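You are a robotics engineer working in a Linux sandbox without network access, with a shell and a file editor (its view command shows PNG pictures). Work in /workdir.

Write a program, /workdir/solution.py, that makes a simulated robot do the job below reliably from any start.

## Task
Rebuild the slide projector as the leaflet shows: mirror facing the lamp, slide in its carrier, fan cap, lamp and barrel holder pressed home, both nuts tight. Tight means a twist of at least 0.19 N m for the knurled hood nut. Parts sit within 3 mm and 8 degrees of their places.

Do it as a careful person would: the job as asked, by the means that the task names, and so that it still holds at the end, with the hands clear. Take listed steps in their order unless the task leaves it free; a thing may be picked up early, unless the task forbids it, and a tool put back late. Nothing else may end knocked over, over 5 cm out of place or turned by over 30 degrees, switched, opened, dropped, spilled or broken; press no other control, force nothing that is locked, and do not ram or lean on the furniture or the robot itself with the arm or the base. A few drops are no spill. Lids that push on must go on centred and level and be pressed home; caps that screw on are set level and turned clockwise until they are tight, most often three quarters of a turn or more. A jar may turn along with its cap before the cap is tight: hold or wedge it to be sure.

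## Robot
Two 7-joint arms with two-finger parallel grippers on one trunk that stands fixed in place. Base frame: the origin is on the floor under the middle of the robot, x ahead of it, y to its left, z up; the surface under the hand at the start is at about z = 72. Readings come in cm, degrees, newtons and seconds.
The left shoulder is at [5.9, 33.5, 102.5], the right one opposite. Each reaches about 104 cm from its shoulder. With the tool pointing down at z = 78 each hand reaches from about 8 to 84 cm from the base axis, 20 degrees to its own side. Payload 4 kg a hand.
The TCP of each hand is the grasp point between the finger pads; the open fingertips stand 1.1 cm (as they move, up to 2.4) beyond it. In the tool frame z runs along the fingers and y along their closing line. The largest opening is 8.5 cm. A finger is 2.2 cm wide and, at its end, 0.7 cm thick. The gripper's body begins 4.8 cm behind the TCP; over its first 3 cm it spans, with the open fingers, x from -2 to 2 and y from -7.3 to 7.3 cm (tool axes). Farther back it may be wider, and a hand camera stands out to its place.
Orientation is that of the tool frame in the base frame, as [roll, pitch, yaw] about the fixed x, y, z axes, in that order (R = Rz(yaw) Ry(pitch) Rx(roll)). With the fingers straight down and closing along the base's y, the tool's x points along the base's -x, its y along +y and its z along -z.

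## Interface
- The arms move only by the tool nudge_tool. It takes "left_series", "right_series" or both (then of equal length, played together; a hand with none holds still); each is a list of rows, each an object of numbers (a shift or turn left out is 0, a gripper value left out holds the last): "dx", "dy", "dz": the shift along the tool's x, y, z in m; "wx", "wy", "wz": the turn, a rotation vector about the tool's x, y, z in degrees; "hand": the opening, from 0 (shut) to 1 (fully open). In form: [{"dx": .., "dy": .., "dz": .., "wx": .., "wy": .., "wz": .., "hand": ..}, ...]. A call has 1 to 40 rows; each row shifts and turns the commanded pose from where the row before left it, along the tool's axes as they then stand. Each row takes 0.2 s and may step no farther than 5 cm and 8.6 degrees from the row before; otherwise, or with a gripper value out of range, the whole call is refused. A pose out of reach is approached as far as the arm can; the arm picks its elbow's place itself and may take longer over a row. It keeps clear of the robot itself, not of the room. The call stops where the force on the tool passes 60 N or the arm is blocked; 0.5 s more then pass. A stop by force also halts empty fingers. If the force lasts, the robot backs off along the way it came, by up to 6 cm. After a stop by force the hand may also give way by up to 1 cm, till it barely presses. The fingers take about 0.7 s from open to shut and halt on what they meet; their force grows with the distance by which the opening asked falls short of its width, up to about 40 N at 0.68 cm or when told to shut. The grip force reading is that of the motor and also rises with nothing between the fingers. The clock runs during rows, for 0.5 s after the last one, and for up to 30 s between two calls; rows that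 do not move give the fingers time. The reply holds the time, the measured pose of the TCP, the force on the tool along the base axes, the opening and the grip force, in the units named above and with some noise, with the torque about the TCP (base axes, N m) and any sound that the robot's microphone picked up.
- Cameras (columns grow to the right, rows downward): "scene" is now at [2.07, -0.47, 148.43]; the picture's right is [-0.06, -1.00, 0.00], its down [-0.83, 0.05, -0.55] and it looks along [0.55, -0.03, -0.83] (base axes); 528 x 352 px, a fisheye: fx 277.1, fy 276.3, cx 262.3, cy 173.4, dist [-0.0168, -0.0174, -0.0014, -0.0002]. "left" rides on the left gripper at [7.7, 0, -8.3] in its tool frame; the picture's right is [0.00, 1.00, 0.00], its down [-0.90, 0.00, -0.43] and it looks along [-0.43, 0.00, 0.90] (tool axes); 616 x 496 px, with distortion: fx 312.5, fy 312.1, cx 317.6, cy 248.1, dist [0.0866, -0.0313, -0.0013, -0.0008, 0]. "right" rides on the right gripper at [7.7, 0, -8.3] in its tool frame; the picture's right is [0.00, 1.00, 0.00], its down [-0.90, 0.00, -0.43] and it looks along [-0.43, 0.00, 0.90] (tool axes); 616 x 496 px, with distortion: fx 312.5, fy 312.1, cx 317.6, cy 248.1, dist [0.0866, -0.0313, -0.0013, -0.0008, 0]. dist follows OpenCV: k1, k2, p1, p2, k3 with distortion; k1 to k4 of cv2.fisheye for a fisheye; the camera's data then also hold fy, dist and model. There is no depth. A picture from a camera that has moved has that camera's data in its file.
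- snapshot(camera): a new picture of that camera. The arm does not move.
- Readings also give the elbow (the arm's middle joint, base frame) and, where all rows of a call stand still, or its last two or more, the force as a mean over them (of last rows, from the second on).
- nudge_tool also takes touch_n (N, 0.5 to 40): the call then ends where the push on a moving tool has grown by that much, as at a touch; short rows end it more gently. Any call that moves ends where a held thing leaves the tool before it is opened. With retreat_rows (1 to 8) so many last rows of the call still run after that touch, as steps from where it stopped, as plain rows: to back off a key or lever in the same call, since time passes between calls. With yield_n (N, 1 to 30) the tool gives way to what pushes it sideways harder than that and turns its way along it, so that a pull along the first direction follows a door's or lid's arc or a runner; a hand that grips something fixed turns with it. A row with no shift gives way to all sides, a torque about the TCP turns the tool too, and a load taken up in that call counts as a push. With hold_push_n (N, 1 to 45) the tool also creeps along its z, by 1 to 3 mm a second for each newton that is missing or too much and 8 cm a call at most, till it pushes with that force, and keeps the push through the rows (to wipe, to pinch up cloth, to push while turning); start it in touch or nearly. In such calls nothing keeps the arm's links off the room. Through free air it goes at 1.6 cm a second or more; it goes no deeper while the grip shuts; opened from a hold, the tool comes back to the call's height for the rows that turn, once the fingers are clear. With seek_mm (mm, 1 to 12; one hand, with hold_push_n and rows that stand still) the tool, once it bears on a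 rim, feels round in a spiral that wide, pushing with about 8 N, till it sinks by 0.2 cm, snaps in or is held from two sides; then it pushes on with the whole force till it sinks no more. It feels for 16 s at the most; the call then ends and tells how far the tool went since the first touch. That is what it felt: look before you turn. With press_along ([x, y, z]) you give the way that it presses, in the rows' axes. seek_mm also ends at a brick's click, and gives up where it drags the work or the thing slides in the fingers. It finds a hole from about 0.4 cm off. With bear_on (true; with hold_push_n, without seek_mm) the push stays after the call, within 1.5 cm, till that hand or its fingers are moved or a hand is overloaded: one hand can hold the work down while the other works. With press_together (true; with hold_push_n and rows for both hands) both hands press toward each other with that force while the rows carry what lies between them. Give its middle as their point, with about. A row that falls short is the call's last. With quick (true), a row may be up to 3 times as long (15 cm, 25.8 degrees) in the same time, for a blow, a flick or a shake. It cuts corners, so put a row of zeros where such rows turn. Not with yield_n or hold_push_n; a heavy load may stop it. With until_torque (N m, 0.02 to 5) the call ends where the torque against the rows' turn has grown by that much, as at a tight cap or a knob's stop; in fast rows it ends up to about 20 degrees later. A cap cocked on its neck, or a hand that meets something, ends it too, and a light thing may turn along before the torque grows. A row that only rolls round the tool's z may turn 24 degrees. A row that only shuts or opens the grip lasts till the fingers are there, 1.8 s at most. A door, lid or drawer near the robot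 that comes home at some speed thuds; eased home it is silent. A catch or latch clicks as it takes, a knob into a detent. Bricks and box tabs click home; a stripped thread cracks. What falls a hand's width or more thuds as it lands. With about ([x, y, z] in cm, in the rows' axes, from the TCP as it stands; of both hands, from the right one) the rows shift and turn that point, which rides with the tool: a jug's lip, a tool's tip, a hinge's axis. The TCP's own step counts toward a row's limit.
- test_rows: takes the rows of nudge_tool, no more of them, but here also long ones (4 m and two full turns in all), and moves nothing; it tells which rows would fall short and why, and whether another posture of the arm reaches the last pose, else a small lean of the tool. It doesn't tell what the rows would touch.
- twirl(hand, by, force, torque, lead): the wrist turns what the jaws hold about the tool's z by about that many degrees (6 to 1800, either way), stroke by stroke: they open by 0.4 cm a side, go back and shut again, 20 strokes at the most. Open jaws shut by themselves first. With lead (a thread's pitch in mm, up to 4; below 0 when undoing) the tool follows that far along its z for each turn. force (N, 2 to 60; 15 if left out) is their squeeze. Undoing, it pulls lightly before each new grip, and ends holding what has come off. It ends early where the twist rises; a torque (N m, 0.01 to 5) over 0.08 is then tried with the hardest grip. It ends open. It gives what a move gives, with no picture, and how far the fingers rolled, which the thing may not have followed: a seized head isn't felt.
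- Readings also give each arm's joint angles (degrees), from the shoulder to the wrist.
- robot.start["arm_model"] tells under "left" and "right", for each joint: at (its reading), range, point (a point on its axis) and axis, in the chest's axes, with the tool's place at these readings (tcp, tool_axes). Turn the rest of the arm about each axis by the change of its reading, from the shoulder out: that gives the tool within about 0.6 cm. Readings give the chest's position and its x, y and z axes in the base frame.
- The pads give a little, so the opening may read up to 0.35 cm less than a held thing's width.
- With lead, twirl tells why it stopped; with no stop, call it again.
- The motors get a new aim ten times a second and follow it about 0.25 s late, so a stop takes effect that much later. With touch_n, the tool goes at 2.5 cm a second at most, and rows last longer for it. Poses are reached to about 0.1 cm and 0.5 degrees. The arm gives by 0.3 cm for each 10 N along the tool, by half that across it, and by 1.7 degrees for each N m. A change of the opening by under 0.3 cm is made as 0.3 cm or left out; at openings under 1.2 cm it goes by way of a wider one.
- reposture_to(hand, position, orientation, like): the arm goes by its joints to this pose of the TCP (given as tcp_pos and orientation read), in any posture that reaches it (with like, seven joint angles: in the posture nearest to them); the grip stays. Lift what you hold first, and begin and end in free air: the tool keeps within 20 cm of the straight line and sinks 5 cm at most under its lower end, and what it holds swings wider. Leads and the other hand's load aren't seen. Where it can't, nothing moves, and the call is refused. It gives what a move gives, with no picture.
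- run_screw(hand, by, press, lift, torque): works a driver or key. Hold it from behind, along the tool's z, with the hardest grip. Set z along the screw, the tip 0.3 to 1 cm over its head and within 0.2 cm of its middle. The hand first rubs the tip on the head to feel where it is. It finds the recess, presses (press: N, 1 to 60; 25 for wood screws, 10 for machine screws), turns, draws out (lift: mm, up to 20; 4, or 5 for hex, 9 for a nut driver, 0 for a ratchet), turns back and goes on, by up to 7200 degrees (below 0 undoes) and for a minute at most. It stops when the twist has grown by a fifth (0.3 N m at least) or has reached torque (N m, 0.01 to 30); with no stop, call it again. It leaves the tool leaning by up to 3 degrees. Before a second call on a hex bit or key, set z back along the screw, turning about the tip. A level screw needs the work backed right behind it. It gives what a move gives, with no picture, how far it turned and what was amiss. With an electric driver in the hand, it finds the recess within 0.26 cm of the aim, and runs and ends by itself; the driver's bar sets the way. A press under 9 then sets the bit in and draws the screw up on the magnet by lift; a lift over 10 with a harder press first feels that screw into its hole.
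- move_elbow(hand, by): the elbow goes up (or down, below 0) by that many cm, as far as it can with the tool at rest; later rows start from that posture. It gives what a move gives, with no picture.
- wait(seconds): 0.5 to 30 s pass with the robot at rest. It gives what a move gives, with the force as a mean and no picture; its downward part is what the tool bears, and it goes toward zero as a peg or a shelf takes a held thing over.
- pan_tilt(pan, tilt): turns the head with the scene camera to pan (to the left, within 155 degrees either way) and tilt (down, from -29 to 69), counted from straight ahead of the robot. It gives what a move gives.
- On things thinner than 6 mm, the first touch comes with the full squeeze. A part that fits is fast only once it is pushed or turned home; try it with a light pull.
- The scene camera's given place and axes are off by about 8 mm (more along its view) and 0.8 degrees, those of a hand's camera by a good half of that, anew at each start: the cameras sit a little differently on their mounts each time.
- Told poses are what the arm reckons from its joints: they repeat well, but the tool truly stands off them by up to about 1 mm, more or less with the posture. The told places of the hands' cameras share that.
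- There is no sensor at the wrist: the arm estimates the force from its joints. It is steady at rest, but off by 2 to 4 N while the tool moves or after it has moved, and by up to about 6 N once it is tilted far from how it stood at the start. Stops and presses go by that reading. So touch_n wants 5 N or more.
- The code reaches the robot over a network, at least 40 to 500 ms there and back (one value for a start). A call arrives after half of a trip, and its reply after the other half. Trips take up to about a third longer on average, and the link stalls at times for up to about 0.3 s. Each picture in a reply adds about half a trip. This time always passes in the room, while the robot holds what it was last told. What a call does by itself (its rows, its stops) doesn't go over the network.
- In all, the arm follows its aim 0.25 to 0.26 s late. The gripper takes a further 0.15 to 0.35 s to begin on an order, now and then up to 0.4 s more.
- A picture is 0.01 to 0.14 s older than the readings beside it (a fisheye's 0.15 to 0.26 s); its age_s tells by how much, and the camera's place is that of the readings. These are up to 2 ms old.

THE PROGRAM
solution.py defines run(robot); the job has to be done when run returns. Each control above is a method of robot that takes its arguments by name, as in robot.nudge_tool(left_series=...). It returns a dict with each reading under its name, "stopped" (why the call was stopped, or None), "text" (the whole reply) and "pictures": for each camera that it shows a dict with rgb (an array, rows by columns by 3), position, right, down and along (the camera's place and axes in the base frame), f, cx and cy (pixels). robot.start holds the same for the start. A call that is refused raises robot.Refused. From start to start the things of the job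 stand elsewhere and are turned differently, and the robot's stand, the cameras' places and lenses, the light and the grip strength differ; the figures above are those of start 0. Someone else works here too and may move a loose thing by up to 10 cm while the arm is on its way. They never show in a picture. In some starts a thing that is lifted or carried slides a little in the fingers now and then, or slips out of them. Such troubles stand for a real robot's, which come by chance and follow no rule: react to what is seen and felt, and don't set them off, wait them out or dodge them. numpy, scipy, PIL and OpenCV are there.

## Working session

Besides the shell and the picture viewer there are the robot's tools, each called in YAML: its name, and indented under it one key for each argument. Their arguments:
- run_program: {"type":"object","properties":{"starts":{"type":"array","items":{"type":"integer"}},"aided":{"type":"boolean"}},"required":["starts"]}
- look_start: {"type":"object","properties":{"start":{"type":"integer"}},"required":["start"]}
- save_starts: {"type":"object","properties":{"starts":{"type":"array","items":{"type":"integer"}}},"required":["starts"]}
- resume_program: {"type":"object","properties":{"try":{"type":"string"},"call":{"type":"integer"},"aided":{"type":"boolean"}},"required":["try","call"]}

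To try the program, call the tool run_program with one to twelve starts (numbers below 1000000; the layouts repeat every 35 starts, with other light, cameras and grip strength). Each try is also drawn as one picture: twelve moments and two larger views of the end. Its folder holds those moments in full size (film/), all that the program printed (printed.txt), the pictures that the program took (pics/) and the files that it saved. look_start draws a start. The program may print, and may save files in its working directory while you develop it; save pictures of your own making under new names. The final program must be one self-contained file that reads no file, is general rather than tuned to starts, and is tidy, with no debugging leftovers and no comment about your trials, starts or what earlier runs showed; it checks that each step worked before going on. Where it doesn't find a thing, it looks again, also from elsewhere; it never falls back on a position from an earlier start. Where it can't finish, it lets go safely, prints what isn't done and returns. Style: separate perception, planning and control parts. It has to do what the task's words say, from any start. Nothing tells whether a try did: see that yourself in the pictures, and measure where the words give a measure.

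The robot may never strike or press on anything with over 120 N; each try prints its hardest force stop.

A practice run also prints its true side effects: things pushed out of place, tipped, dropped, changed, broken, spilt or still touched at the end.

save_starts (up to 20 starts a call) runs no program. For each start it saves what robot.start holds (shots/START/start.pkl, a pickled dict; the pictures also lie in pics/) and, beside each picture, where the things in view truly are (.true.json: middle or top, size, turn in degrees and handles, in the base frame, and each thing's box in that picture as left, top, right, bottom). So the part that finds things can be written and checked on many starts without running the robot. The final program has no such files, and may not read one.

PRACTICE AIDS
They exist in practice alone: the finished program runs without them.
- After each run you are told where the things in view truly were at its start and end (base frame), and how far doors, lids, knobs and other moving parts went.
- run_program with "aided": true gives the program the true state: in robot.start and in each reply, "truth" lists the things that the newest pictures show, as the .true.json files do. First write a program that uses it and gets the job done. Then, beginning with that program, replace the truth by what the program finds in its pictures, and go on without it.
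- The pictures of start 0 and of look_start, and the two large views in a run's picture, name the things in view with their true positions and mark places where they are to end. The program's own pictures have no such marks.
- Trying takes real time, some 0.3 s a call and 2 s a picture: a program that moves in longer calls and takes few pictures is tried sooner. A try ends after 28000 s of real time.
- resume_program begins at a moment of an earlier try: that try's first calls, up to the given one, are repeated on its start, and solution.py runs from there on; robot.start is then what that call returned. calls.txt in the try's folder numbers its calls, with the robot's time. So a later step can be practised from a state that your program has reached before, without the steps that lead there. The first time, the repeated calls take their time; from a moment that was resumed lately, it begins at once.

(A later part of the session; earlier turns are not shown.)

```bash
cd /workdir && cat src/00_head.py src/10_geometry.py src/20_shapes.py
```

```text
"""Rebuild the slide projector in the order of its leaflet.

The file has five parts:
  geometry    poses, convex solids and the shapes of the parts, the base and the gripper
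  perception  finds those shapes in the hand cameras' pictures and fits their poses
  planning    arm kinematics, clearances and the choice of hand, grasp and way
  control     moves the arms, picks parts up and seats them
  job         the leaflet's steps, each checked before the next begins

Lengths are in cm, angles in degrees, forces in newtons; poses are 4 x 4 matrices.
"""
from copy import copy
from dataclasses import dataclass
from functools import cached_property, lru_cache
from itertools import product

import cv2
import numpy as np
from scipy.ndimage import gaussian_filter1d
from scipy.spatial import ConvexHull
from scipy.spatial.transform import Rotation


# ======================================================================================
# Geometry: poses and solids
# ======================================================================================

X, Y, Z = np.eye(3)


def unit(v):
    v = np.asarray(v, float)
    return v / np.maximum(np.linalg.norm(v, axis=-1, keepdims=True), 1e-12)


def pose_of(position=(0, 0, 0), rotation=None):
    pose = np.eye(4)
    pose[:3, 3] = position
    if rotation is not None:
        pose[:3, :3] = rotation
    return pose


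def shift(x=0.0, y=0.0, z=0.0):
    return pose_of((x, y, z))


def turn(axis, degrees=1.0):
    """The rotation by the rotation vector axis * degrees, as a pose."""
    return pose_of(rotation=Rotation.from_rotvec(np.multiply(axis, degrees), degrees=True).as_matrix())


def inverse(pose):
    return pose_of(-pose[:3, 3] @ pose[:3, :3], pose[:3, :3].T)


def apply(pose, points):
    return np.asarray(points, float) @ pose[:3, :3].T + pose[:3, 3]


def rotation_vector(pose):
    return Rotation.from_matrix(pose[..., :3, :3]).as_rotvec(degrees=True)


def offset_between(start, end):
    """Shift and rotation vector, in the outer frame's axes, that take start to end."""
    return np.r_[end[:3, 3] - start[:3, 3], rotation_vector(end[:3, :3] @ start[:3, :3].T)]


def offset_by(pose, offset):
    """The pose shifted and turned about its own origin; undoes offset_between."""
    return pose_of(pose[:3, 3] + offset[:3], turn(offset[3:])[:3, :3] @ pose[:3, :3])


def apart(a, b):
    """Distance and angle between two poses."""
    offset = offset_between(a, b)
    return np.linalg.norm(offset[:3]), np.linalg.norm(offset[3:])


def angle_between(a, b):
    return np.degrees(np.arccos(np.clip(unit(a) @ unit(b), -1, 1)))


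class Solid:
    """The convex hull of some points, in one colour."""

    def __init__(self, points, colour):
        self.points, self.colour = np.asarray(points, float), colour
        self.low, self.high = self.points.min(0), self.points.max(0)
        self.hull = ConvexHull(self.points)
        _, first = np.unique(self.hull.equations.round(4) + 0.0, axis=0, return_index=True)
        self.planes = self.hull.equations[first]

    def edges(self):
        """Each edge as its two corners' indices and the normals of its two faces."""
        normals = self.hull.equations[:, :3]
        for face, (corners, neighbours) in enumerate(zip(self.hull.simplices, self.hull.neighbors)):
            for k, other in enumerate(neighbours):
                if other > face and normals[face] @ normals[other] < 0.9999:
                    yield corners[k - 1], corners[k - 2], normals[face], normals[other]


def box(xs, ys, zs, colour):
    """A box from its extents; a single number stands for plus and minus that much."""
    return Solid(list(product(*[(-e, e) if np.isscalar(e) else e for e in (xs, ys, zs)])), colour)


def rounded_box(xs, ys, zs, radius, colour):
    core = box(xs, ys, zs, colour).points
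    inward = np.sign(core.mean(0) - core)
    arc = np.radians([0, 30, 60, 89.5])
    ball = np.array([(np.cos(a) * np.cos(b), np.cos(a) * np.sin(b), np.sin(a)) for a, b in product(arc, arc)])
    return Solid((core[:, None] + inward[:, None] * radius * (1 - ball)).reshape(-1, 3), colour)


def prism(xs, section, colour):
    """A section of (y, z) corners, drawn out along x."""
    return Solid([(x, y, z) for x in xs for y, z in section], colour)


def lathe(profile, colour, at=(0, 0), sides=32):
    """A body of revolution about an upright axis, from (z, radius) pairs."""
    angles = np.arange(sides) * 2 * np.pi / sides
    return Solid([(at[0] + r * np.cos(a), at[1] + r * np.sin(a), z) for z, r in profile for a in angles], colour)


def rod(zs, radius, colour, at=(0, 0), sides=32):
    return lathe([(z, radius) for z in zs], colour, at, sides)


def spot(z, radius, colour="hole", at=(0, 0)):
    """A hole or a pane, drawn as a flat disc on a face."""
    return rod((z - 0.012, z + 0.012), radius, colour, at, sides=24)


def moved(pose, solids):
    return [Solid(apply(pose, s.points), s.colour) for s in solids]


def mirrored(solids):
    """The solids together with their mirror images across y = 0."""
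    return solids + [Solid(s.points * (1, -1, 1), s.colour) for s in solids]


class Shape:
    """A union of solids, with points sampled along its edges and over its skin."""

    def __init__(self, solids, spacing):
        self.solids, self.spacing = solids, spacing
        self.planes = np.vstack([s.planes for s in solids])
        self.firsts = np.cumsum([0] + [len(s.planes) for s in solids[:-1]])
        self.colours = np.array([s.colour for s in solids])
        self.centres = np.array([s.points.mean(0) for s in solids])
        self.corners = np.vstack([s.points for s in solids])
        self.middle = (self.corners.min(0) + self.corners.max(0)) / 2
        self.half_size = self.corners.max(0) - self.middle
        self.radius = np.linalg.norm(self.corners - self.middle, axis=1).max()

    def depths(self, points):
        """How far each point lies outside each solid; below zero it is inside."""
        return np.maximum.reduceat(points @ self.planes[:, :3].T + self.planes[:, 3], self.firsts, axis=1)

    def distance(self, points):
        return self.depths(points).min(1)

    def gap_to(self, points, enough):
        """The least distance of any of the points, counted up to enough."""
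        points = points[(abs(points - self.middle) < self.half_size + enough).all(1)]
        for solid in self.solids:
            near = points[((points > solid.low - max(enough, 0)) & (points < solid.high + max(enough, 0))).all(1)]
            if len(near):
                enough = min(enough, (near @ solid.planes[:, :3].T + solid.planes[:, 3]).max(1).min())
        return enough

    def hides(self, eye, points, margin):
        """Whether the shape, grown by margin, stands between the eye and each point."""
        normals = self.planes[:, :3].astype(np.float32)
        at_eye = (normals @ eye + self.planes[:, 3] - margin).astype(np.float32)
        slope = (points - eye).astype(np.float32) @ normals.T
        slope[slope == 0] = 1e-9
        crossing = -at_eye / slope
        enter = np.maximum.reduceat(np.where(slope < 0, crossing, 0), self.firsts, axis=1)
        leave = np.minimum.reduceat(np.where(slope > 0, crossing, 1), self.firsts, axis=1)
        return (np.maximum(enter, 0) < np.minimum(leave, 1)).any(1)

    @cached_property
    def outline(self):
        """Edge samples: points, tangents, the normals on both sides, lengths and solids."""
        rows = []
        for index, solid in enumerate(self.solids):
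            for a, b, left, right in solid.edges():
                start, run = solid.points[a], solid.points[b] - solid.points[a]
                length = np.linalg.norm(run)
                count = max(1, round(length / self.spacing))
                if length > 0.03:
                    rows += [np.r_[start + run * (k + 0.5) / count, run / length, left, right, length / count, index]
                             for k in range(count)]
        rows = np.array(rows)
        keep = self.distance(rows[:, :3]) > -0.02
        for face, other in ((rows[:, 6:9], rows[:, 9:12]), (rows[:, 9:12], rows[:, 6:9])):
            beyond = rows[:, :3] + 0.04 * unit(other - face * (other * face).sum(1, keepdims=True))
            same_colour = self.colours[rows[:, 13].astype(int), None] == self.colours
            goes_on = ((self.depths(beyond - 0.005 * face) < 0) & same_colour).any(1)
            sharp = (face * other).sum(1) < 0.8
            keep &= ~(sharp & goes_on & (self.distance(beyond + 0.005 * face) > 0))
        rows = rows[keep]
        return rows[:, :3], rows[:, 3:6], rows[:, 6:9], rows[:, 9:12], rows[:, 12], rows[:, 13].astype(int)

    @cached_property
    def skin(self):
        """Points spread evenly over the outside, with their normals and colours."""
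        random = np.random.default_rng(0)
        points, normals, colours = [], [], []
        for solid in self.solids:
            triangles = solid.points[solid.hull.simplices]
            areas = np.linalg.norm(np.cross(triangles[:, 1] - triangles[:, 0], triangles[:, 2] - triangles[:, 0]), axis=1) / 2
            count = int(areas.sum() / (1.5 * self.spacing) ** 2) + 1
            chosen = np.searchsorted(np.cumsum(areas), (np.arange(count) + 0.5) / count * areas.sum())
            points.append(np.einsum("nk,nkd->nd", random.dirichlet((1, 1, 1), count), triangles[chosen]))
            normals.append(solid.hull.equations[chosen, :3])
            colours += [solid.colour] * count
        points, normals = np.vstack(points), np.vstack(normals)
        outside = self.distance(points + 0.005 * normals) > 0
        return points[outside], normals[outside], np.array(colours)[outside]

    @cached_property
    def cloud(self):
        """Surface points for judging clearances, edges first, about 0.25 cm apart or wider."""
        points = np.vstack([self.outline[0], self.skin[0]])
        _, first = np.unique(np.floor(points / 0.25).astype(int), axis=0, return_index=True)
        return points[first]


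# ======================================================================================
# Geometry: the gripper, the kit and the bench
# ======================================================================================

FULL_GAP = 8.5


def fingertip(gap):
    """How far the fingertips stand beyond the TCP at this opening."""
    return np.interp(gap, (0, 1.72, 3.43, 5.12, 6.83, 8.51), (2.41, 2.41, 2.30, 2.07, 1.66, 1.08))


def pad_solids(gap):
    face, tip = gap / 2, fingertip(gap)
    corner = [(0.62 + 0.48 * np.cos(a), tip - 0.48 + 0.48 * np.sin(a)) for a in np.radians([0, 22.5, 45, 67.5, 90])]
    profile = [(side * x, z) for side in (-1, 1) for x, z in corner + [(1.1, tip - 3.74)]]
    return mirrored([Solid([(x, y, z) for x, z in profile for y in ys], colour)
                     for ys, colour in (((face, face + 0.15), "black"), ((face + 0.15, face + 0.66), "grey"))])


def hand_solids(gap):
    """The gripper behind its pads, with camera and wrist, in the tool frame."""
    face, tip = gap / 2, fingertip(gap)
    knuckle = np.interp(gap, (0, FULL_GAP), (5.4, 7.3))
    finger = [prism((-0.75, 0.75), [(face + 0.66, tip - 0.6), (face + 1.25, tip - 1.3), (face + 1.3, tip - 4.2),
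                                    (face + 0.66, tip - 4.2)], "black"),
              prism((-0.9, 0.9), [(face + 0.1, tip - 3.8), (face + 1.35, tip - 3.6), (face + 2.8, tip - 5.2),
                                  (face + 2.8, tip - 6.2), (face + 0.1, tip - 5.6)], "black"),
              prism((-1.45, 1.45), [(face + 1.7, tip - 4.9), (face + 2.8, tip - 4.7), (knuckle, -6.2), (knuckle, -9.5),
                                    (face + 1.7, -9.5)], "black"),
              prism((-2, 2), [(face, tip - 5.7), (face + 1.2, tip - 5.4), (3.2, -8.5), (0.5, -8.5), (0.5, -6.8)], "black")]
    return mirrored(finger) + [box(2, 4.2, (-9, -5.2), "black"), rod((-15, -7.8), 4.1, "black", sides=12),
                               rod((-35, -15), 4.9, "white", sides=12), box((-5.5, -3), 2.8, (-12.2, -8), "black"),
                               box((3, 7.7), 4.9, (-16.7, -13.1), "white")]


@lru_cache(maxsize=None)
def _gripper(gap, with_camera):
    camera = [box((6.4, 9.8), 1.5, (-13.5, -8.1), "black")] if with_camera else []
    return Shape(pad_solids(gap) + hand_solids(gap) + camera, 1.0)


def gripper(gap, with_camera=True):
    return _gripper(round(float(gap), 1), with_camera)


OPEN_PADS = Shape(pad_solids(8.51), 0.2)
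OPEN_HAND = Shape(hand_solids(8.51), 1.0)


@dataclass(frozen=True)
class Pinch:
    """A way to hold a part: across an axis of that width, at one of some points."""
    across: tuple
    width: float
    points: tuple
    cost: float = 0.0


@dataclass(frozen=True, eq=False)
class Kind:
    """What is known of a thing beforehand."""
    name: str
    shape: Shape
    mark: str = None            # the colour by which it is looked for
    downs: tuple = (-Z,)        # its own directions that may point down when it lies still
    folds: int = 1              # it is the same after a turn of 360 / folds degrees about its z
    pinches: tuple = ()
    rolls: bool = False         # it is round about its z, or nearly
    tips: tuple = ()            # more directions that may point down when it is let go: it then tips upright

    @cached_property
    def alike(self):
        return [turn(Z, 360 * k / self.folds) for k in range(self.folds)]


ROUND = 24


def on_axis(*heights):
    return tuple((0, 0, z) for z in heights)


def tilted(degrees):
    """The direction that points down when an upright thing leans by so much."""
    return turn(Y, -degrees)[:3, :3] @ -Z


def channels(xs, ys, zs, colour):
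    """Two upright U channels that face each other across y = 0."""
    (inner, outer), (lips, web, back) = xs, ys
    return mirrored([box(outer, (web, back), zs, colour), box((inner, outer), (lips, web), zs, colour),
                     box((-outer, -inner), (lips, web), zs, colour)])


def cradle(half_length, zs, colour):
    foot, floor, lips = zs
    return [box(half_length, 2.06, (foot, floor), colour)] + mirrored(
        [prism((-half_length, half_length), [(0.92, floor), (2.06, floor), (2.06, lips)], colour)])


def facing_x(x, z, solids):
    return moved(shift(x, 0, z) @ turn(Y, 90), solids)


# The base's x runs from the fan to the barrel; its origin is on the table under its middle.
DECK, OPTICAL_AXIS = 3.02, 6.52
FAN_X, POST_X, POST_Y, LAMP_X, CARRIER_X, CRADLE_X = -10.0, -11.0, 3.4, -3.4, 6.8, 11.2
MIRROR_X, BRASS_X, GREEN_X, STEEL_X = -6.2, -0.5, 1.7, 3.9


def base_solids():
    slot = [box(0.75, 2.93, (DECK, 4.02), "black")] + channels((0.34, 0.75), (2.05, 2.54, 2.93), (4.02, 5.88), "black")
    lug = Solid([(a * r, b * r, z) for a, b in product((-1, 1), repeat=2)
                 for z, r in ((DECK, 0.53), (3.8, 0.53), (4.2, 0.25))], "grey")
    solids = [rounded_box(14.75, 5.62, (0.38, DECK), 0.57, "grey"),
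              box((8.8, 10.35), (-5.92, -5.62), (1.12, 2.03), "red"),
              box((-7.78, 1.29), (-5.64, -5.62), (0.92, 2.34), "label"),
              rod((DECK, 4.1), 1.41, "black", (FAN_X, 0)),
              lathe([(4.1, 0.3), (7.36, 0.3), (7.48, 0.18)], "steel", (FAN_X, 0), 16),
              rod((DECK, 4.31), 1.42, "white", (LAMP_X, 0)),
              Solid([(x, y, z) for y in (-1.39, 1.39)
                     for x, z in ((8.03, DECK), (8.47, DECK), (8.47, 5.24), (8.18, 5.66), (8.03, 5.66))], "grey")]
    solids += mirrored([spot(4.31, 0.18, at=(LAMP_X, 0.6)),
                        rod((DECK, 10.48), 0.5, "steel", (POST_X, POST_Y), 24),
                        lathe([(10.48, 0.31), (11.63, 0.31), (11.83, 0.16)], "steel", (POST_X, POST_Y), 16),
                        box((CRADLE_X - 0.8, CRADLE_X + 0.8), (2.06, 3.52), (DECK, 4.99), "grey"),
                        spot(4.99, 0.31, at=(CRADLE_X, 2.8))]
                       + moved(shift(-13.08, 3.98), [lug]) + moved(shift(4.33, 3.98), [lug]))
    solids += moved(shift(CARRIER_X), channels((0.74, 1.14), (2.74, 3.24, 3.64), (DECK, 5.09), "grey"))
    solids += moved(shift(CRADLE_X), cradle(2.02, (DECK, 4.53, 5.64), "grey"))
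    for x in (MIRROR_X, BRASS_X, GREEN_X, STEEL_X):
        solids += moved(shift(x), slot)
    return solids


def board_solids():
    solids = [box(7.98, 12.47, (0, 1), "wood"), box((3, 5.95), (4, 11.87), (1, 2.35), "wood"),
              box((2.72, 6.31), (-2.97, 0.61), (1, 2.27), "wood")]
    solids += moved(shift(-3.58, 1.01) @ turn(Z, 90), channels((0.74, 1.14), (2.74, 3.24, 3.64), (1, 2.1), "wood"))
    return solids + moved(shift(-4.2, 8.82), cradle(2.0, (1, 1.58, 2.68), "wood"))


RACK_SLOTS = [shift(3.1 * k, 0, 3.7) for k in range(-2, 3)]


def rack_solids():
    solids = [box(7.78, 3.59, (0, 1.18), "wood")]
    for k, slot in enumerate(RACK_SLOTS):
        widths = (0.2, 0.59) if k == 2 else (0.35, 0.74)
        solids += moved(shift(slot[0, 3]), channels(widths, (2.1, 2.57, 2.95), (1.18, 2.48), "wood"))
    return solids


def bench_solids():
    """The wall, the other kits with their leaflets and the floor before the table, in the frame of the base."""
    leaflet = [(24.3, 0), (39.4, 26.3), (44.5, 0)]
    return ([prism(xs, leaflet, "white") for xs in ((-95, -52), (51.3, 95))]
            + [box(95, (45, 55), (0, 60), "white"), box(95, (-90, -34), (0, 0.4), "black"),
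               box((-61, -41.5), (-8.4, 8.4), (0, 1.2), "wood"), box((-61, -42.3), (-7.5, 7.5), (1.2, 4.2), "steel"),
               box((-65, -43), (11.8, 15.8), (0, 3.2), "red"), box((-95, -63), (-9, 21), (0, 10), "green"),
               box((42.5, 95), (-9, 11.9), (0, 1.7), "wood"), box((43.7, 52), (-8, 10), (1.7, 4), "red"),
               box((47.5, 95), (-8, 11), (4, 16), "steel")])


def wheel_solids():
    blade = [box((0.75, 2.33), 0.1, (0.3, 1.21), "red")]
    return ([rod((0, 0.3), 2.39, "red"), rod((0.3, 2.38), 0.8, "red", sides=24), spot(2.38, 0.34), spot(0, 0.34)]
            + [solid for k in range(8) for solid in moved(turn(Z, 45 * k), blade)])


def lamp_solids():
    dome = [(4.4 + 1.2 * np.sin(a), 1.21 * np.cos(a)) for a in np.radians([0, 15, 30, 45, 60, 75, 88])]
    return ([rod((0, 1.16), 1.2, "steel"), rod((1.16, 4.4), 1.15, "glass"), lathe(dome, "blue")]
            + mirrored([lathe([(0, 0.18), (-0.85, 0.18), (-1.0, 0.09)], "brass", (0, 0.6), 12)]))


def plate(name, colour, panes, thickness=0.6):
    """A square frame whose x is square to its faces."""
    shape = Shape([box(thickness / 2, 2.49, 2.49, colour)] + panes, 0.15)
    beside = 0.58 - thickness / 2
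    edges = Pinch(Y, 5.0, on_axis(1.4, 2.0) + tuple((x, 0, z) for x in (beside, -beside) for z in (1.4, 0)))
    return Kind(name, shape, colour, (X, -X, -Z), 1, (edges,))


def round_panes(front, back):
    return [pane for x, colour in ((0.3, front), (-0.3, back)) if colour for pane in facing_x(x, 0, [spot(0, 1.94, colour)])]


BASE = Kind("projector base", Shape(base_solids(), 0.3), "grey")
BOARD = Kind("parts board", Shape(board_solids(), 0.35), "wood")
RACK = Kind("lens rack", Shape(rack_solids(), 0.25), "wood", folds=2)
LEAFLET = Kind("leaflet", Shape([prism((-21.1, 21.1), [(-9.7, 0), (5.2, 26.4), (9.7, 0)], "white")], 0.8))
BENCH = Kind("bench", Shape(bench_solids(), 0.8))

WHEEL = Kind("fan wheel", Shape(wheel_solids(), 0.15), "red", (-Z, tilted(146), Z), 8,
             (Pinch(Y, 1.6, on_axis(2.0, 2.4)), Pinch(Y, 4.76, on_axis(0.6, 0, 0.2), cost=3)), True, (tilted(30), tilted(58)))
CAP = Kind("fan cap", Shape([lathe([(0, 0.8), (1.1, 0.8), (1.18, 0.7)], "white"), spot(0, 0.3)], 0.1), "white", (-Z, Z, X), ROUND,
           (Pinch(Y, 1.6, on_axis(0.85, 0.6, 0.3, 0, 1.15)), Pinch(Z, 1.18, on_axis(0.59), cost=4)), True)
LAMP = Kind("lamp", Shape(lamp_solids(), 0.15), "blue", tuple(turn(Z, a)[:3, 0] for a in (0, 45, 90, 135)), 2,
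            (*[Pinch(turn(Z, a)[:3, 1], 2.3, on_axis(3.2, 2.4), cost=0.004 * min(a, 180 - a)) for a in range(0, 180, 10)],
             Pinch(Z, 6.6, on_axis(2.3), cost=6)), True)
LAMP_BODY, LAMP_PINS = Shape(LAMP.shape.solids[:3], 0.3), Shape(LAMP.shape.solids[3:], 0.06)
MIRROR = plate("mirror", "black", round_panes("pane", None))
BRASS_LENS = plate("brass-framed lens", "brass", round_panes("pane", "pane"))
GREEN_FILTER = plate("green heat filter", "green", round_panes("pane", "pane"))
STEEL_LENS = plate("steel-framed lens", "steel", round_panes("pane", "pane"))
SLIDE = plate("slide", "white", [box(0.16, 1.75, 1.2, "picture")], 0.3)
PLATES = (GREEN_FILTER, BRASS_LENS, MIRROR, SLIDE, STEEL_LENS)
HOOD = Kind("hood", Shape([box(9.42, 4.88, (0, 7.83), "teal"), box((-2.03, 3.55), 1.97, (7.83, 9.8), "chimney")]
                          + mirrored([spot(7.83, 0.33, at=(-6.72, POST_Y))]) + facing_x(9.42, 3.6, [spot(0, 1.7)]), 0.3),
            "teal", (-Z, Y, -Y), 1, (Pinch(X, 5.6, ((0.76, 0, 9.2),)), Pinch(Y, 3.95, ((0.3, 0, 9.2),), cost=2)))
NUT = Kind("hood nut", Shape([rod((0, 0.58), 0.7, "black"), rod((0.58, 1.46), 1.21, "black"), spot(1.46, 0.31),
                              spot(0, 0.31)], 0.1), "black", (-Z, Z, X, tilted(48.7)), ROUND,
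           (Pinch(Y, 2.4, on_axis(1.2, 0.9, 0.6)), Pinch(Z, 1.46, on_axis(0.73), cost=4)), True)
CARRIER = Kind("slide carrier", Shape([box(0.7, 3.18, (0, 0.84), "orange")]
                                      + channels((0.2, 0.7), (1.82, 2.55, 3.18), (0.84, 4.45), "orange"), 0.15),
               "orange", (-Z, X, Z, Y), 2, (Pinch(Y, 6.36, on_axis(3.5, 2.6, 1.0) + ((0.3, 0, 3.5), (-0.3, 0, 3.5))),
                                           Pinch(X, 1.4, ((0, 2.7, 3.6), (0, -2.7, 3.6), (0, 0, 0.5)), cost=4),
                                           Pinch(Z, 0.84, on_axis(0.42), cost=3), Pinch(-Z, 0.84, on_axis(0.42), cost=3)))
BARREL = Kind("lens barrel", Shape([rod((0, 4.8), 1.96, "black"), rod((4.8, 6.1), 2.39, "steel"), spot(6.1, 1.68, "pane")], 0.2),
              "black", (tilted(85), -Z, Z), ROUND,
              (Pinch(Y, 3.95, on_axis(2.9, 2.0)), Pinch(Y, 4.78, on_axis(5.3), cost=3), Pinch(Z, 6.1, on_axis(3.05), cost=8)), True)
HOLDER = Kind("barrel holder", Shape([box(0.67, 3.18, (3.58, 4.29), "brass")] + mirrored(
    [box(0.67, (2.41, 3.18), (0, 3.58), "brass"), lathe([(0, 0.29), (-1.05, 0.29), (-1.15, 0.2)], "steel", (0, 2.8), 16)]), 0.15),
              "brass", (X, -Z, Z, Y), 2, (Pinch(Y, 6.36, on_axis(3.2, 2.2, 1.2)), Pinch(X, 1.34, on_axis(4.15, 3.9), cost=1),
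                                          Pinch(Z, 0.71, on_axis(3.93), cost=3), Pinch(-Z, 0.71, on_axis(3.93), cost=3),
                                          Pinch(Y, 0.77, ((0, 2.8, 2), (0, -2.8, 2)), cost=4)))
```

```bash
cd /workdir && cat src/30_edges.py src/35_colours.py
```

```text
# ======================================================================================
# Perception: views and the fitting of a shape's edges to them
# ======================================================================================

CAMERA_IN_TOOL = shift(7.7, 0, -8.35) @ turn(Y, -25.5) @ turn(Z, 90)


class Camera:
    """A hand camera and what has been learnt about its mount and its colours."""

    def __init__(self):
        self.mount = CAMERA_IN_TOOL.copy()
        self.table_rgb = None


class View:
    """One picture of a hand camera, with the tool's pose and opening when it was taken."""

    def __init__(self, picture, camera, tool, gap):
        self.camera, self.tool, self.gap, self.rgb = camera, tool, gap, picture["rgb"]
        self.load = []      # what the hand holds, as screens
        self.soft = cv2.GaussianBlur(np.float32(self.rgb), (0, 0), 0.9)
        self.focal = np.array([picture["f"], picture.get("fy", picture["f"])])
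        self.centre = np.array([picture["cx"], picture["cy"]])
        self.distortion = np.array(picture["dist"], float)
        self.size = np.array(self.rgb.shape[1::-1])
        self.tone = cv2.GaussianBlur(np.sqrt(self.rgb.astype(np.float32) + 6) * 16, (0, 0), 0.6)

    @property
    def pose(self):
        return self.tool @ self.camera.mount

    @property
    def eye(self):
        return self.pose[:3, 3]

    @property
    def fingers(self):
        """The hand as something that hides other things."""
        return gripper(self.gap, with_camera=False), self.tool, 0.06

    def from_tool(self):
        """The same view with the tool's frame for the world's."""
        view = copy(self)
        view.tool = np.eye(4)
        return view

    def project(self, points):
        """Pixels of points; those far outside the field of view get (-100, -100)."""
        local = apply(inverse(self.pose), points)
        x, y = np.moveaxis(local[..., :2] / np.maximum(local[..., 2:], 1e-3), -1, 0)
        k1, k2, p1, p2, k3 = self.distortion
        r2 = np.minimum(x * x + y * y, 2.5)
        gain = 1 + r2 * (k1 + r2 * (k2 + r2 * k3))
        bent = np.stack([x * gain + 2 * p1 * x * y + p2 * (r2 + 2 * x * x),
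                         y * gain + 2 * p2 * x * y + p1 * (r2 + 2 * y * y)], -1)
        return np.where(r2[..., None] < 2.5, bent * self.focal + self.centre, -100.0)

    def rays(self, pixels):
        matrix = np.array([[self.focal[0], 0, self.centre[0]], [0, self.focal[1], self.centre[1]], [0, 0, 1]])
        flat = cv2.undistortPoints(np.asarray(pixels, float).reshape(-1, 1, 2), matrix, self.distortion)[:, 0]
        return unit(np.c_[flat, np.ones(len(flat))] @ self.pose[:3, :3].T)

    def on_level(self, pixels, z):
        """Where the rays through these pixels meet the level z."""
        rays = self.rays(pixels)
        return self.eye + rays * (z - self.eye[2]) / np.minimum(rays[:, 2:], -1e-3)

    def inside(self, pixels, border=3):
        return ((pixels >= border) & (pixels < self.size - border)).all(-1)

    def in_sight(self, points, screens):
        seen = self.inside(self.project(points))
        seen[seen] = ~hidden(self.eye, points[seen], screens)
        return seen


def hidden(eye, points, screens):
    """Whether any of the (shape, pose, margin) stands between the eye and each point."""
    covered = np.zeros(len(points), bool)
    for shape, pose, margin in screens:
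        index = np.flatnonzero(~covered)
        start, ends = apply(inverse(pose), eye), apply(inverse(pose), points[index])
        run = ends - start
        nearest = np.clip(run @ (shape.middle - start) / (run * run).sum(1), 0, 1)
        near = np.linalg.norm(start + nearest[:, None] * run - shape.middle, axis=1) < shape.radius + 0.3
        if near.any():
            covered[index[near]] = shape.hides(start, ends[near], margin)
    return covered


def sample(image, pixels):
    """An image's values at a (rows, columns, 2) array of pixel positions."""
    pixels = pixels.astype(np.float32)
    return cv2.remap(image, pixels[..., 0], pixels[..., 1], cv2.INTER_LINEAR, borderMode=cv2.BORDER_REPLICATE)


class Contour:
    """Those edge samples of a posed shape that one view can show."""

    def __init__(self, view, shape, pose, others):
        points, tangents, left, right, lengths, _ = shape.outline
        sight = unit(apply(inverse(pose), view.eye) - points)
        facing_left, facing_right = (left * sight).sum(1), (right * sight).sum(1)
        silhouette = facing_left * facing_right < 0
        crease = ((left * right).sum(1) < 0.8) & (facing_left > 0) & (facing_right > 0)
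        foreshortening = np.linalg.norm(np.cross(tangents, sight), axis=1)
        index = np.flatnonzero((silhouette | crease) & (foreshortening > 0.25))
        index = index[view.in_sight(apply(pose, points[index] + 0.03 * sight[index]), [(shape, pose, -0.015)] + others)]
        self.view, self.index = view, index
        self.points, self.tangents, self.silhouette = points[index], tangents[index], silhouette[index]
        ranges = np.linalg.norm(apply(pose, self.points) - view.eye, axis=1)
        self.lengths = lengths[index] * foreshortening[index] * view.focal[0] / ranges

    def match(self, pose, reach):
        """Search across each edge, reach pixels either way, for the picture's edge.

        Returns the samples, the pixel shift per cm of their movement, the offsets found
        in pixels and how much each of them counts.
        """
        view, points = self.view, apply(pose, self.points)
        pixels = view.project(points)
        motion = np.stack([view.project(points + 0.01 * axis) - pixels for axis in (X, Y, Z)], 1) / 0.01
        along = unit(np.einsum("nd,ndk->nk", self.tangents @ pose[:3, :3].T, motion))
        across = along[:, ::-1] * (1, -1)
        step = max(0.5, reach / 10)
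        offsets = np.arange(-int(reach / step) - 2, int(reach / step) + 3) * step
        line = pixels[:, None] + offsets[:, None] * across[:, None]
        profile = sum(sample(view.tone, line + side * along[:, None]) for side in (-1.2, 0, 1.2)) / 3
        slope = np.linalg.norm(profile[:, 2:] - profile[:, :-2], axis=2) / (2 * step) * max(1.0, step)
        before, here, after = slope[:, :-2], slope[:, 1:-1], slope[:, 2:]
        peaks = np.where((here >= before) & (here > after), here, 0)
        best = (peaks * np.exp(-0.5 * (offsets[2:-2] / (0.6 * reach)) ** 2)).argmax(1)
        rows = np.arange(len(best))
        before, here, after = before[rows, best], here[rows, best], after[rows, best]
        vertex = np.clip(0.5 * (before - after) / np.minimum(before - 2 * here + after, -1e-6), -0.5, 0.5)
        contrast = np.maximum(peaks[rows, best] - 2.5, 0)
        weights = contrast / (contrast + 8) * view.inside(pixels)
        return points, np.einsum("ndk,nk->nd", motion, across), offsets[2:-2][best] + vertex * step, weights


def twist_rows(points, pull, origin):
    """How shifts (cm) and turns (degrees) about origin move the points across their edges."""
    return np.c_[pull, np.radians(np.cross(points - origin, pull))]


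def solve_robustly(rows, offsets, weights, prior, prior_offset, reach):
    """The step that best explains the offsets, outliers aside."""
    step, spread = np.zeros(rows.shape[1]), max(0.6, reach / 3)
    for width in (2 * spread, spread, spread):
        trust = weights / (1 + ((offsets - rows @ step) / width) ** 2) ** 2
        information = rows.T @ (rows * trust[:, None]) + prior
        step = np.linalg.solve(information, rows.T @ (trust * offsets) + prior @ prior_offset)
    return step


@dataclass
class Fit:
    pose: np.ndarray
    support: float          # the share of the expected edges that the pictures show
    seen: float             # the length of the expected edges, in pixels
    colours: float = 0.0    # how well the pictures' colours agree, from -1 to 1
    footing: float = 1.0    # how well a thing can rest in that pose, from 0 to 1

    @property
    def merit(self):
        return self.support * self.seen / (self.seen + 60) * np.clip(0.5 + self.colours, 0, 1.1) * self.footing

    @property
    def confirms(self):
        """Whether it is good enough for a thing that was expected just there."""
        return self.support > 0.43 and self.seen > 60 and self.colours > -0.35


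def fit_edges(shape, pose, views, spread, reaches, others=(), expected=None):
    """Move a shape till its edges lie on those of the views.

    The spread tells how far it may be from the expected pose: six numbers, or rows of six
    for as many ways to be off. The reaches are the search widths in pixels, one for each round.
    """
    to_middle, ways = shift(*shape.middle), np.diag(spread) if np.ndim(spread) == 1 else spread
    centred, prior = pose @ to_middle, np.linalg.inv(ways.T @ ways)
    anchor = centred if expected is None else expected @ to_middle
    outlined, support, seen = None, 0.0, 0.0
    for reach in reaches:
        if outlined is None or np.any(np.greater(apart(outlined, pose), (0.6, 3))):
            contours = [Contour(view, shape, pose, [view.fingers, *view.load, *others]) for view in views]
            contours, outlined = [contour for contour in contours if len(contour.points) > 3], pose
        if not contours:
            return Fit(pose, 0.0, 0.0)
        points, pull, offsets, weights = map(np.concatenate, zip(*[contour.match(pose, reach) for contour in contours]))
        lengths = np.concatenate([contour.lengths for contour in contours])
        rows = twist_rows(points, pull, centred[:3, 3])
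        step = solve_robustly(rows, offsets, weights * lengths / 4, prior, offset_between(centred, anchor), reach)
        centred = offset_by(centred, step)
        pose, seen = centred @ inverse(to_middle), lengths.sum()
        support = (lengths * np.minimum(2 * weights, 1) * np.exp(-0.5 * ((offsets - rows @ step) / 0.8) ** 2)).sum() / seen
    return Fit(pose, support, seen)


def find_pads(views):
    """Shift the camera on its mount till the open pads lie where its pictures show them."""
    view = views[0].from_tool()
    tone = np.median([v.tone.mean(2) for v in views], 0).astype(np.float32)
    contour = Contour(view, OPEN_PADS, view.tool, [(OPEN_HAND, view.tool, 0)])
    points, tangents = contour.points[contour.silhouette], contour.tangents[contour.silhouette]
    across = unit(view.project(points + 0.01 * tangents) - view.project(points))[:, ::-1] * (2, -2)
    shifts = np.array(list(product(np.arange(-1.6, 1.61, 0.12), repeat=3)))
    scores = []
    for some in np.array_split(shifts, 10):
        pixels = view.project(points - some[:, None])
        scores.append(np.sqrt(abs(sample(tone, pixels + across) - sample(tone, pixels - across))).mean(1))
    view.camera.mount = shift(*shifts[np.concatenate(scores).argmax()]) @ view.camera.mount
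    calibrate(views, None, (6, 5, 4, 3, 2))


def calibrate(views, base_pose, reaches):
    """Fit one camera's mount to the open pads and, if its pose is given, to the base."""
    camera = views[0].camera
    prior = np.diag(1 / np.square([0.5, 0.5, 0.5, 0.4, 0.4, 0.4, 1, 1, 1, 0.1, 0.1, 3]))
    for reach in reaches:
        blocks = []
        for view in views:
            sights = [(OPEN_PADS, view.tool, [(OPEN_HAND, view.tool, 0)])]
            if base_pose is not None:
                sights.append((BASE.shape, base_pose, [view.fingers]))
            for shape, pose, others in sights:
                contour = Contour(view, shape, pose, others)
                if len(contour.points) > 3:
                    points, pull, offsets, weights = contour.match(pose, reach)
                    by_mount = -twist_rows(apply(inverse(view.tool), points), pull @ view.tool[:3, :3], camera.mount[:3, 3])
                    by_base = twist_rows(points, pull, pose[:3, 3]) * (shape is BASE.shape)
                    blocks.append(np.c_[by_mount, by_base, offsets, weights * contour.lengths / 4])
        table = np.vstack(blocks)
        back = np.r_[offset_between(camera.mount, CAMERA_IN_TOOL), np.zeros(6)]
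        step = solve_robustly(table[:, :12], table[:, 12], table[:, 13], prior, back, reach)
        camera.mount = offset_by(camera.mount, step[:6])
        base_pose = None if base_pose is None else offset_by(base_pose, step[6:])
    return base_pose


# ======================================================================================
# Perception: colours
# ======================================================================================

# Brightness, its spread, red over green and blue over green: logarithms, against the table top.
TINTS = {"table": (-0.03, 0.36, 0.0, 0.0), "wood": (0.25, 0.5, 0.28, -0.3), "brass": (0.3, 0.4, 0.29, -0.7),
         "orange": (0.25, 0.45, 0.68, -0.79), "red": (0.0, 0.45, 1.15, -0.19), "green": (-0.15, 0.45, -0.4, -0.46),
         "teal": (0.0, 0.4, -0.18, -0.05), "blue": (-0.1, 0.5, -0.12, 0.3), "white": (0.68, 0.25, 0.09, -0.09),
         "steel": (0.3, 0.38, 0.1, -0.08), "glass": (0.41, 0.2, 0.09, -0.1), "grey": (-0.5, 0.42, 0.01, 0.05),
         "black": (-0.8, 0.45, 0.06, 0.0), "hole": (-1.5, 0.5, 0.04, 0.02), "chimney": (-0.7, 0.6, 0.02, 0.0)}
LABELS = {colour: k + 1 for k, colour in enumerate(TINTS)}
NEUTRAL = np.array([0.05, -0.02])
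STRAY = 25          # the likelihood of a pixel that shows none of these


def tints(rgb, table_rgb):
    """Brightness and hue; the hue is freed of the warmer light that fills the shade."""
    logs = np.log(rgb / np.float32(table_rgb) + np.float32(0.08))
    brightness = np.maximum(np.maximum(logs[..., 0], logs[..., 1]), logs[..., 2])
    return brightness, logs[..., ::2] - logs[..., 1:2] + (brightness[..., None] - 0.08) * np.float32([0.06, -0.09])


def likelihood(brightness, hue, colour):
    """How well pixels suit a colour; glare and shade mostly change its saturation."""
    level, spread, *centre = TINTS[colour]
    saturation = np.linalg.norm(centre - NEUTRAL)
    along = unit(centre - NEUTRAL + 1e-3)
    widths = (0.03 + 0.25 * saturation, 0.025 + 0.07 * saturation) if colour != "table" else (0.022, 0.017)
    misfit = ((hue - np.float32(centre)) @ np.float32(np.c_[along, along[::-1] * (1, -1)] / widths)) ** 2
    misfit = misfit[..., 0] + misfit[..., 1] + ((brightness - level) / spread) ** 2
    return (1 + misfit / 7) ** -5 / float(spread * widths[0] * widths[1])


def learn_table_colour(views):
    """The commonest hue in the views of one camera is that of the table top."""
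    rgb = np.vstack([view.soft[:int(0.6 * view.size[1]):4, ::4].reshape(-1, 3) for view in views])
    rgb = rgb[(rgb.min(1) > 45) & (rgb.max(1) < 190)]
    hue = np.log(rgb[:, ::2] / rgb[:, 1:2])
    counts, reds, blues = np.histogram2d(*hue.T, bins=80, range=[(-0.4, 0.4)] * 2)
    red, blue = np.unravel_index(cv2.GaussianBlur(counts, (0, 0), 1.2).argmax(), counts.shape)
    near = np.linalg.norm(hue - (reds[red] + 0.005, blues[blue] + 0.005), axis=1) < 0.035
    views[0].camera.table_rgb = np.median(rgb[near], 0)


class Window:
    """A square pinhole cut-out of a view, weighed against what the known things put there."""

    def __init__(self, view, world, without, target, field_of_view, half):
        along = unit(target - view.eye)
        right = unit(np.cross(view.pose[:3, 1], along))
        self.pose = pose_of(view.eye, np.column_stack([right, np.cross(along, right), along]))
        self.half, self.focal = half, half / field_of_view
        columns, rows = np.meshgrid(*[np.arange(-half, half + 1) / self.focal] * 2)
        pixels = view.project(apply(self.pose, np.dstack([columns, rows, np.ones_like(rows)])))
        self.tints = tints(sample(view.soft, pixels), view.camera.table_rgb)

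        blind = self.canvas()
        self.paint(blind, gripper(view.gap, with_camera=False).solids, view.tool)
        for thing in (world.bench, world.leaflet):
            if thing.pose is not None and thing not in without:
                self.paint(blind, thing.kind.shape.solids, thing.pose)
        self.visible = view.inside(pixels) & (cv2.dilate(blind, None) == 0)
        known = self.canvas()
        solids = [(solid, thing.pose) for thing in world.known(without) if self.shows(thing) for solid in thing.kind.shape.solids]
        for solid, pose in sorted(solids, key=lambda entry: apply(entry[1], entry[0].points)[:, 2].max()):
            self.paint(known, [solid], pose, LABELS)
        self.backdrop = likelihood(*self.tints, "table") + sum(
            likelihood(*self.tints, colour) * cv2.dilate(np.uint8(known == label), None)
            for colour, label in LABELS.items() if label in known)
        self.evidence = lru_cache(maxsize=None)(self.weigh)

    def canvas(self, half=None):
        return np.zeros((2 * (half or self.half) + 1,) * 2, np.uint8)

    def shows(self, thing):
        x, y, z = apply(inverse(self.pose), thing.middle)
        return np.hypot(x, y) < 1.42 * z * self.half / self.focal + 1.5 * thing.kind.shape.radius

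    def project(self, points):
        """Pixels, counted from the middle of the window."""
        local = apply(inverse(self.pose), points)
        return local[..., :2] / np.maximum(local[..., 2:], 1) * self.focal

    def paint(self, canvas, solids, pose, labels=None):
        """Fill in the solids, one after the other, cut off 1 cm before the camera."""
        to_camera = inverse(self.pose) @ pose
        for solid in solids:
            points = apply(to_camera, solid.points)
            near = points[:, 2] < 1
            if near.any():
                ahead, run = points[~near, None], points[near] - points[~near, None]
                points = np.vstack([ahead[:, 0], (ahead + run * (1 - ahead[..., 2:]) / run[..., 2:]).reshape(-1, 3)])
            if len(points):
                pixels = np.int32(16 * (points[:, :2] / points[:, 2:] * self.focal + len(canvas) // 2))
                cv2.fillConvexPoly(canvas, cv2.convexHull(pixels), labels.get(solid.colour, 0) if labels else 1, shift=4)

    def weigh(self, colour):
        """From 1, where only this colour explains a pixel, to -1, where only the backdrop does."""
        suits = likelihood(*self.tints, colour)
        return np.float32((suits - self.backdrop) / (suits + self.backdrop + STRAY) * self.visible)

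    def stencils(self, shape, pose, half=None):
        """For each colour of the posed shape, the pixels that show it."""
        heights = (shape.centres @ pose[2, :3]).round(2)
        canvas = self.canvas(half)
        self.paint(canvas, [shape.solids[k] for k in heights.argsort(kind="stable")], pose, LABELS)
        return {colour: np.float32(canvas == label) for colour, label in LABELS.items() if colour in shape.colours}
```

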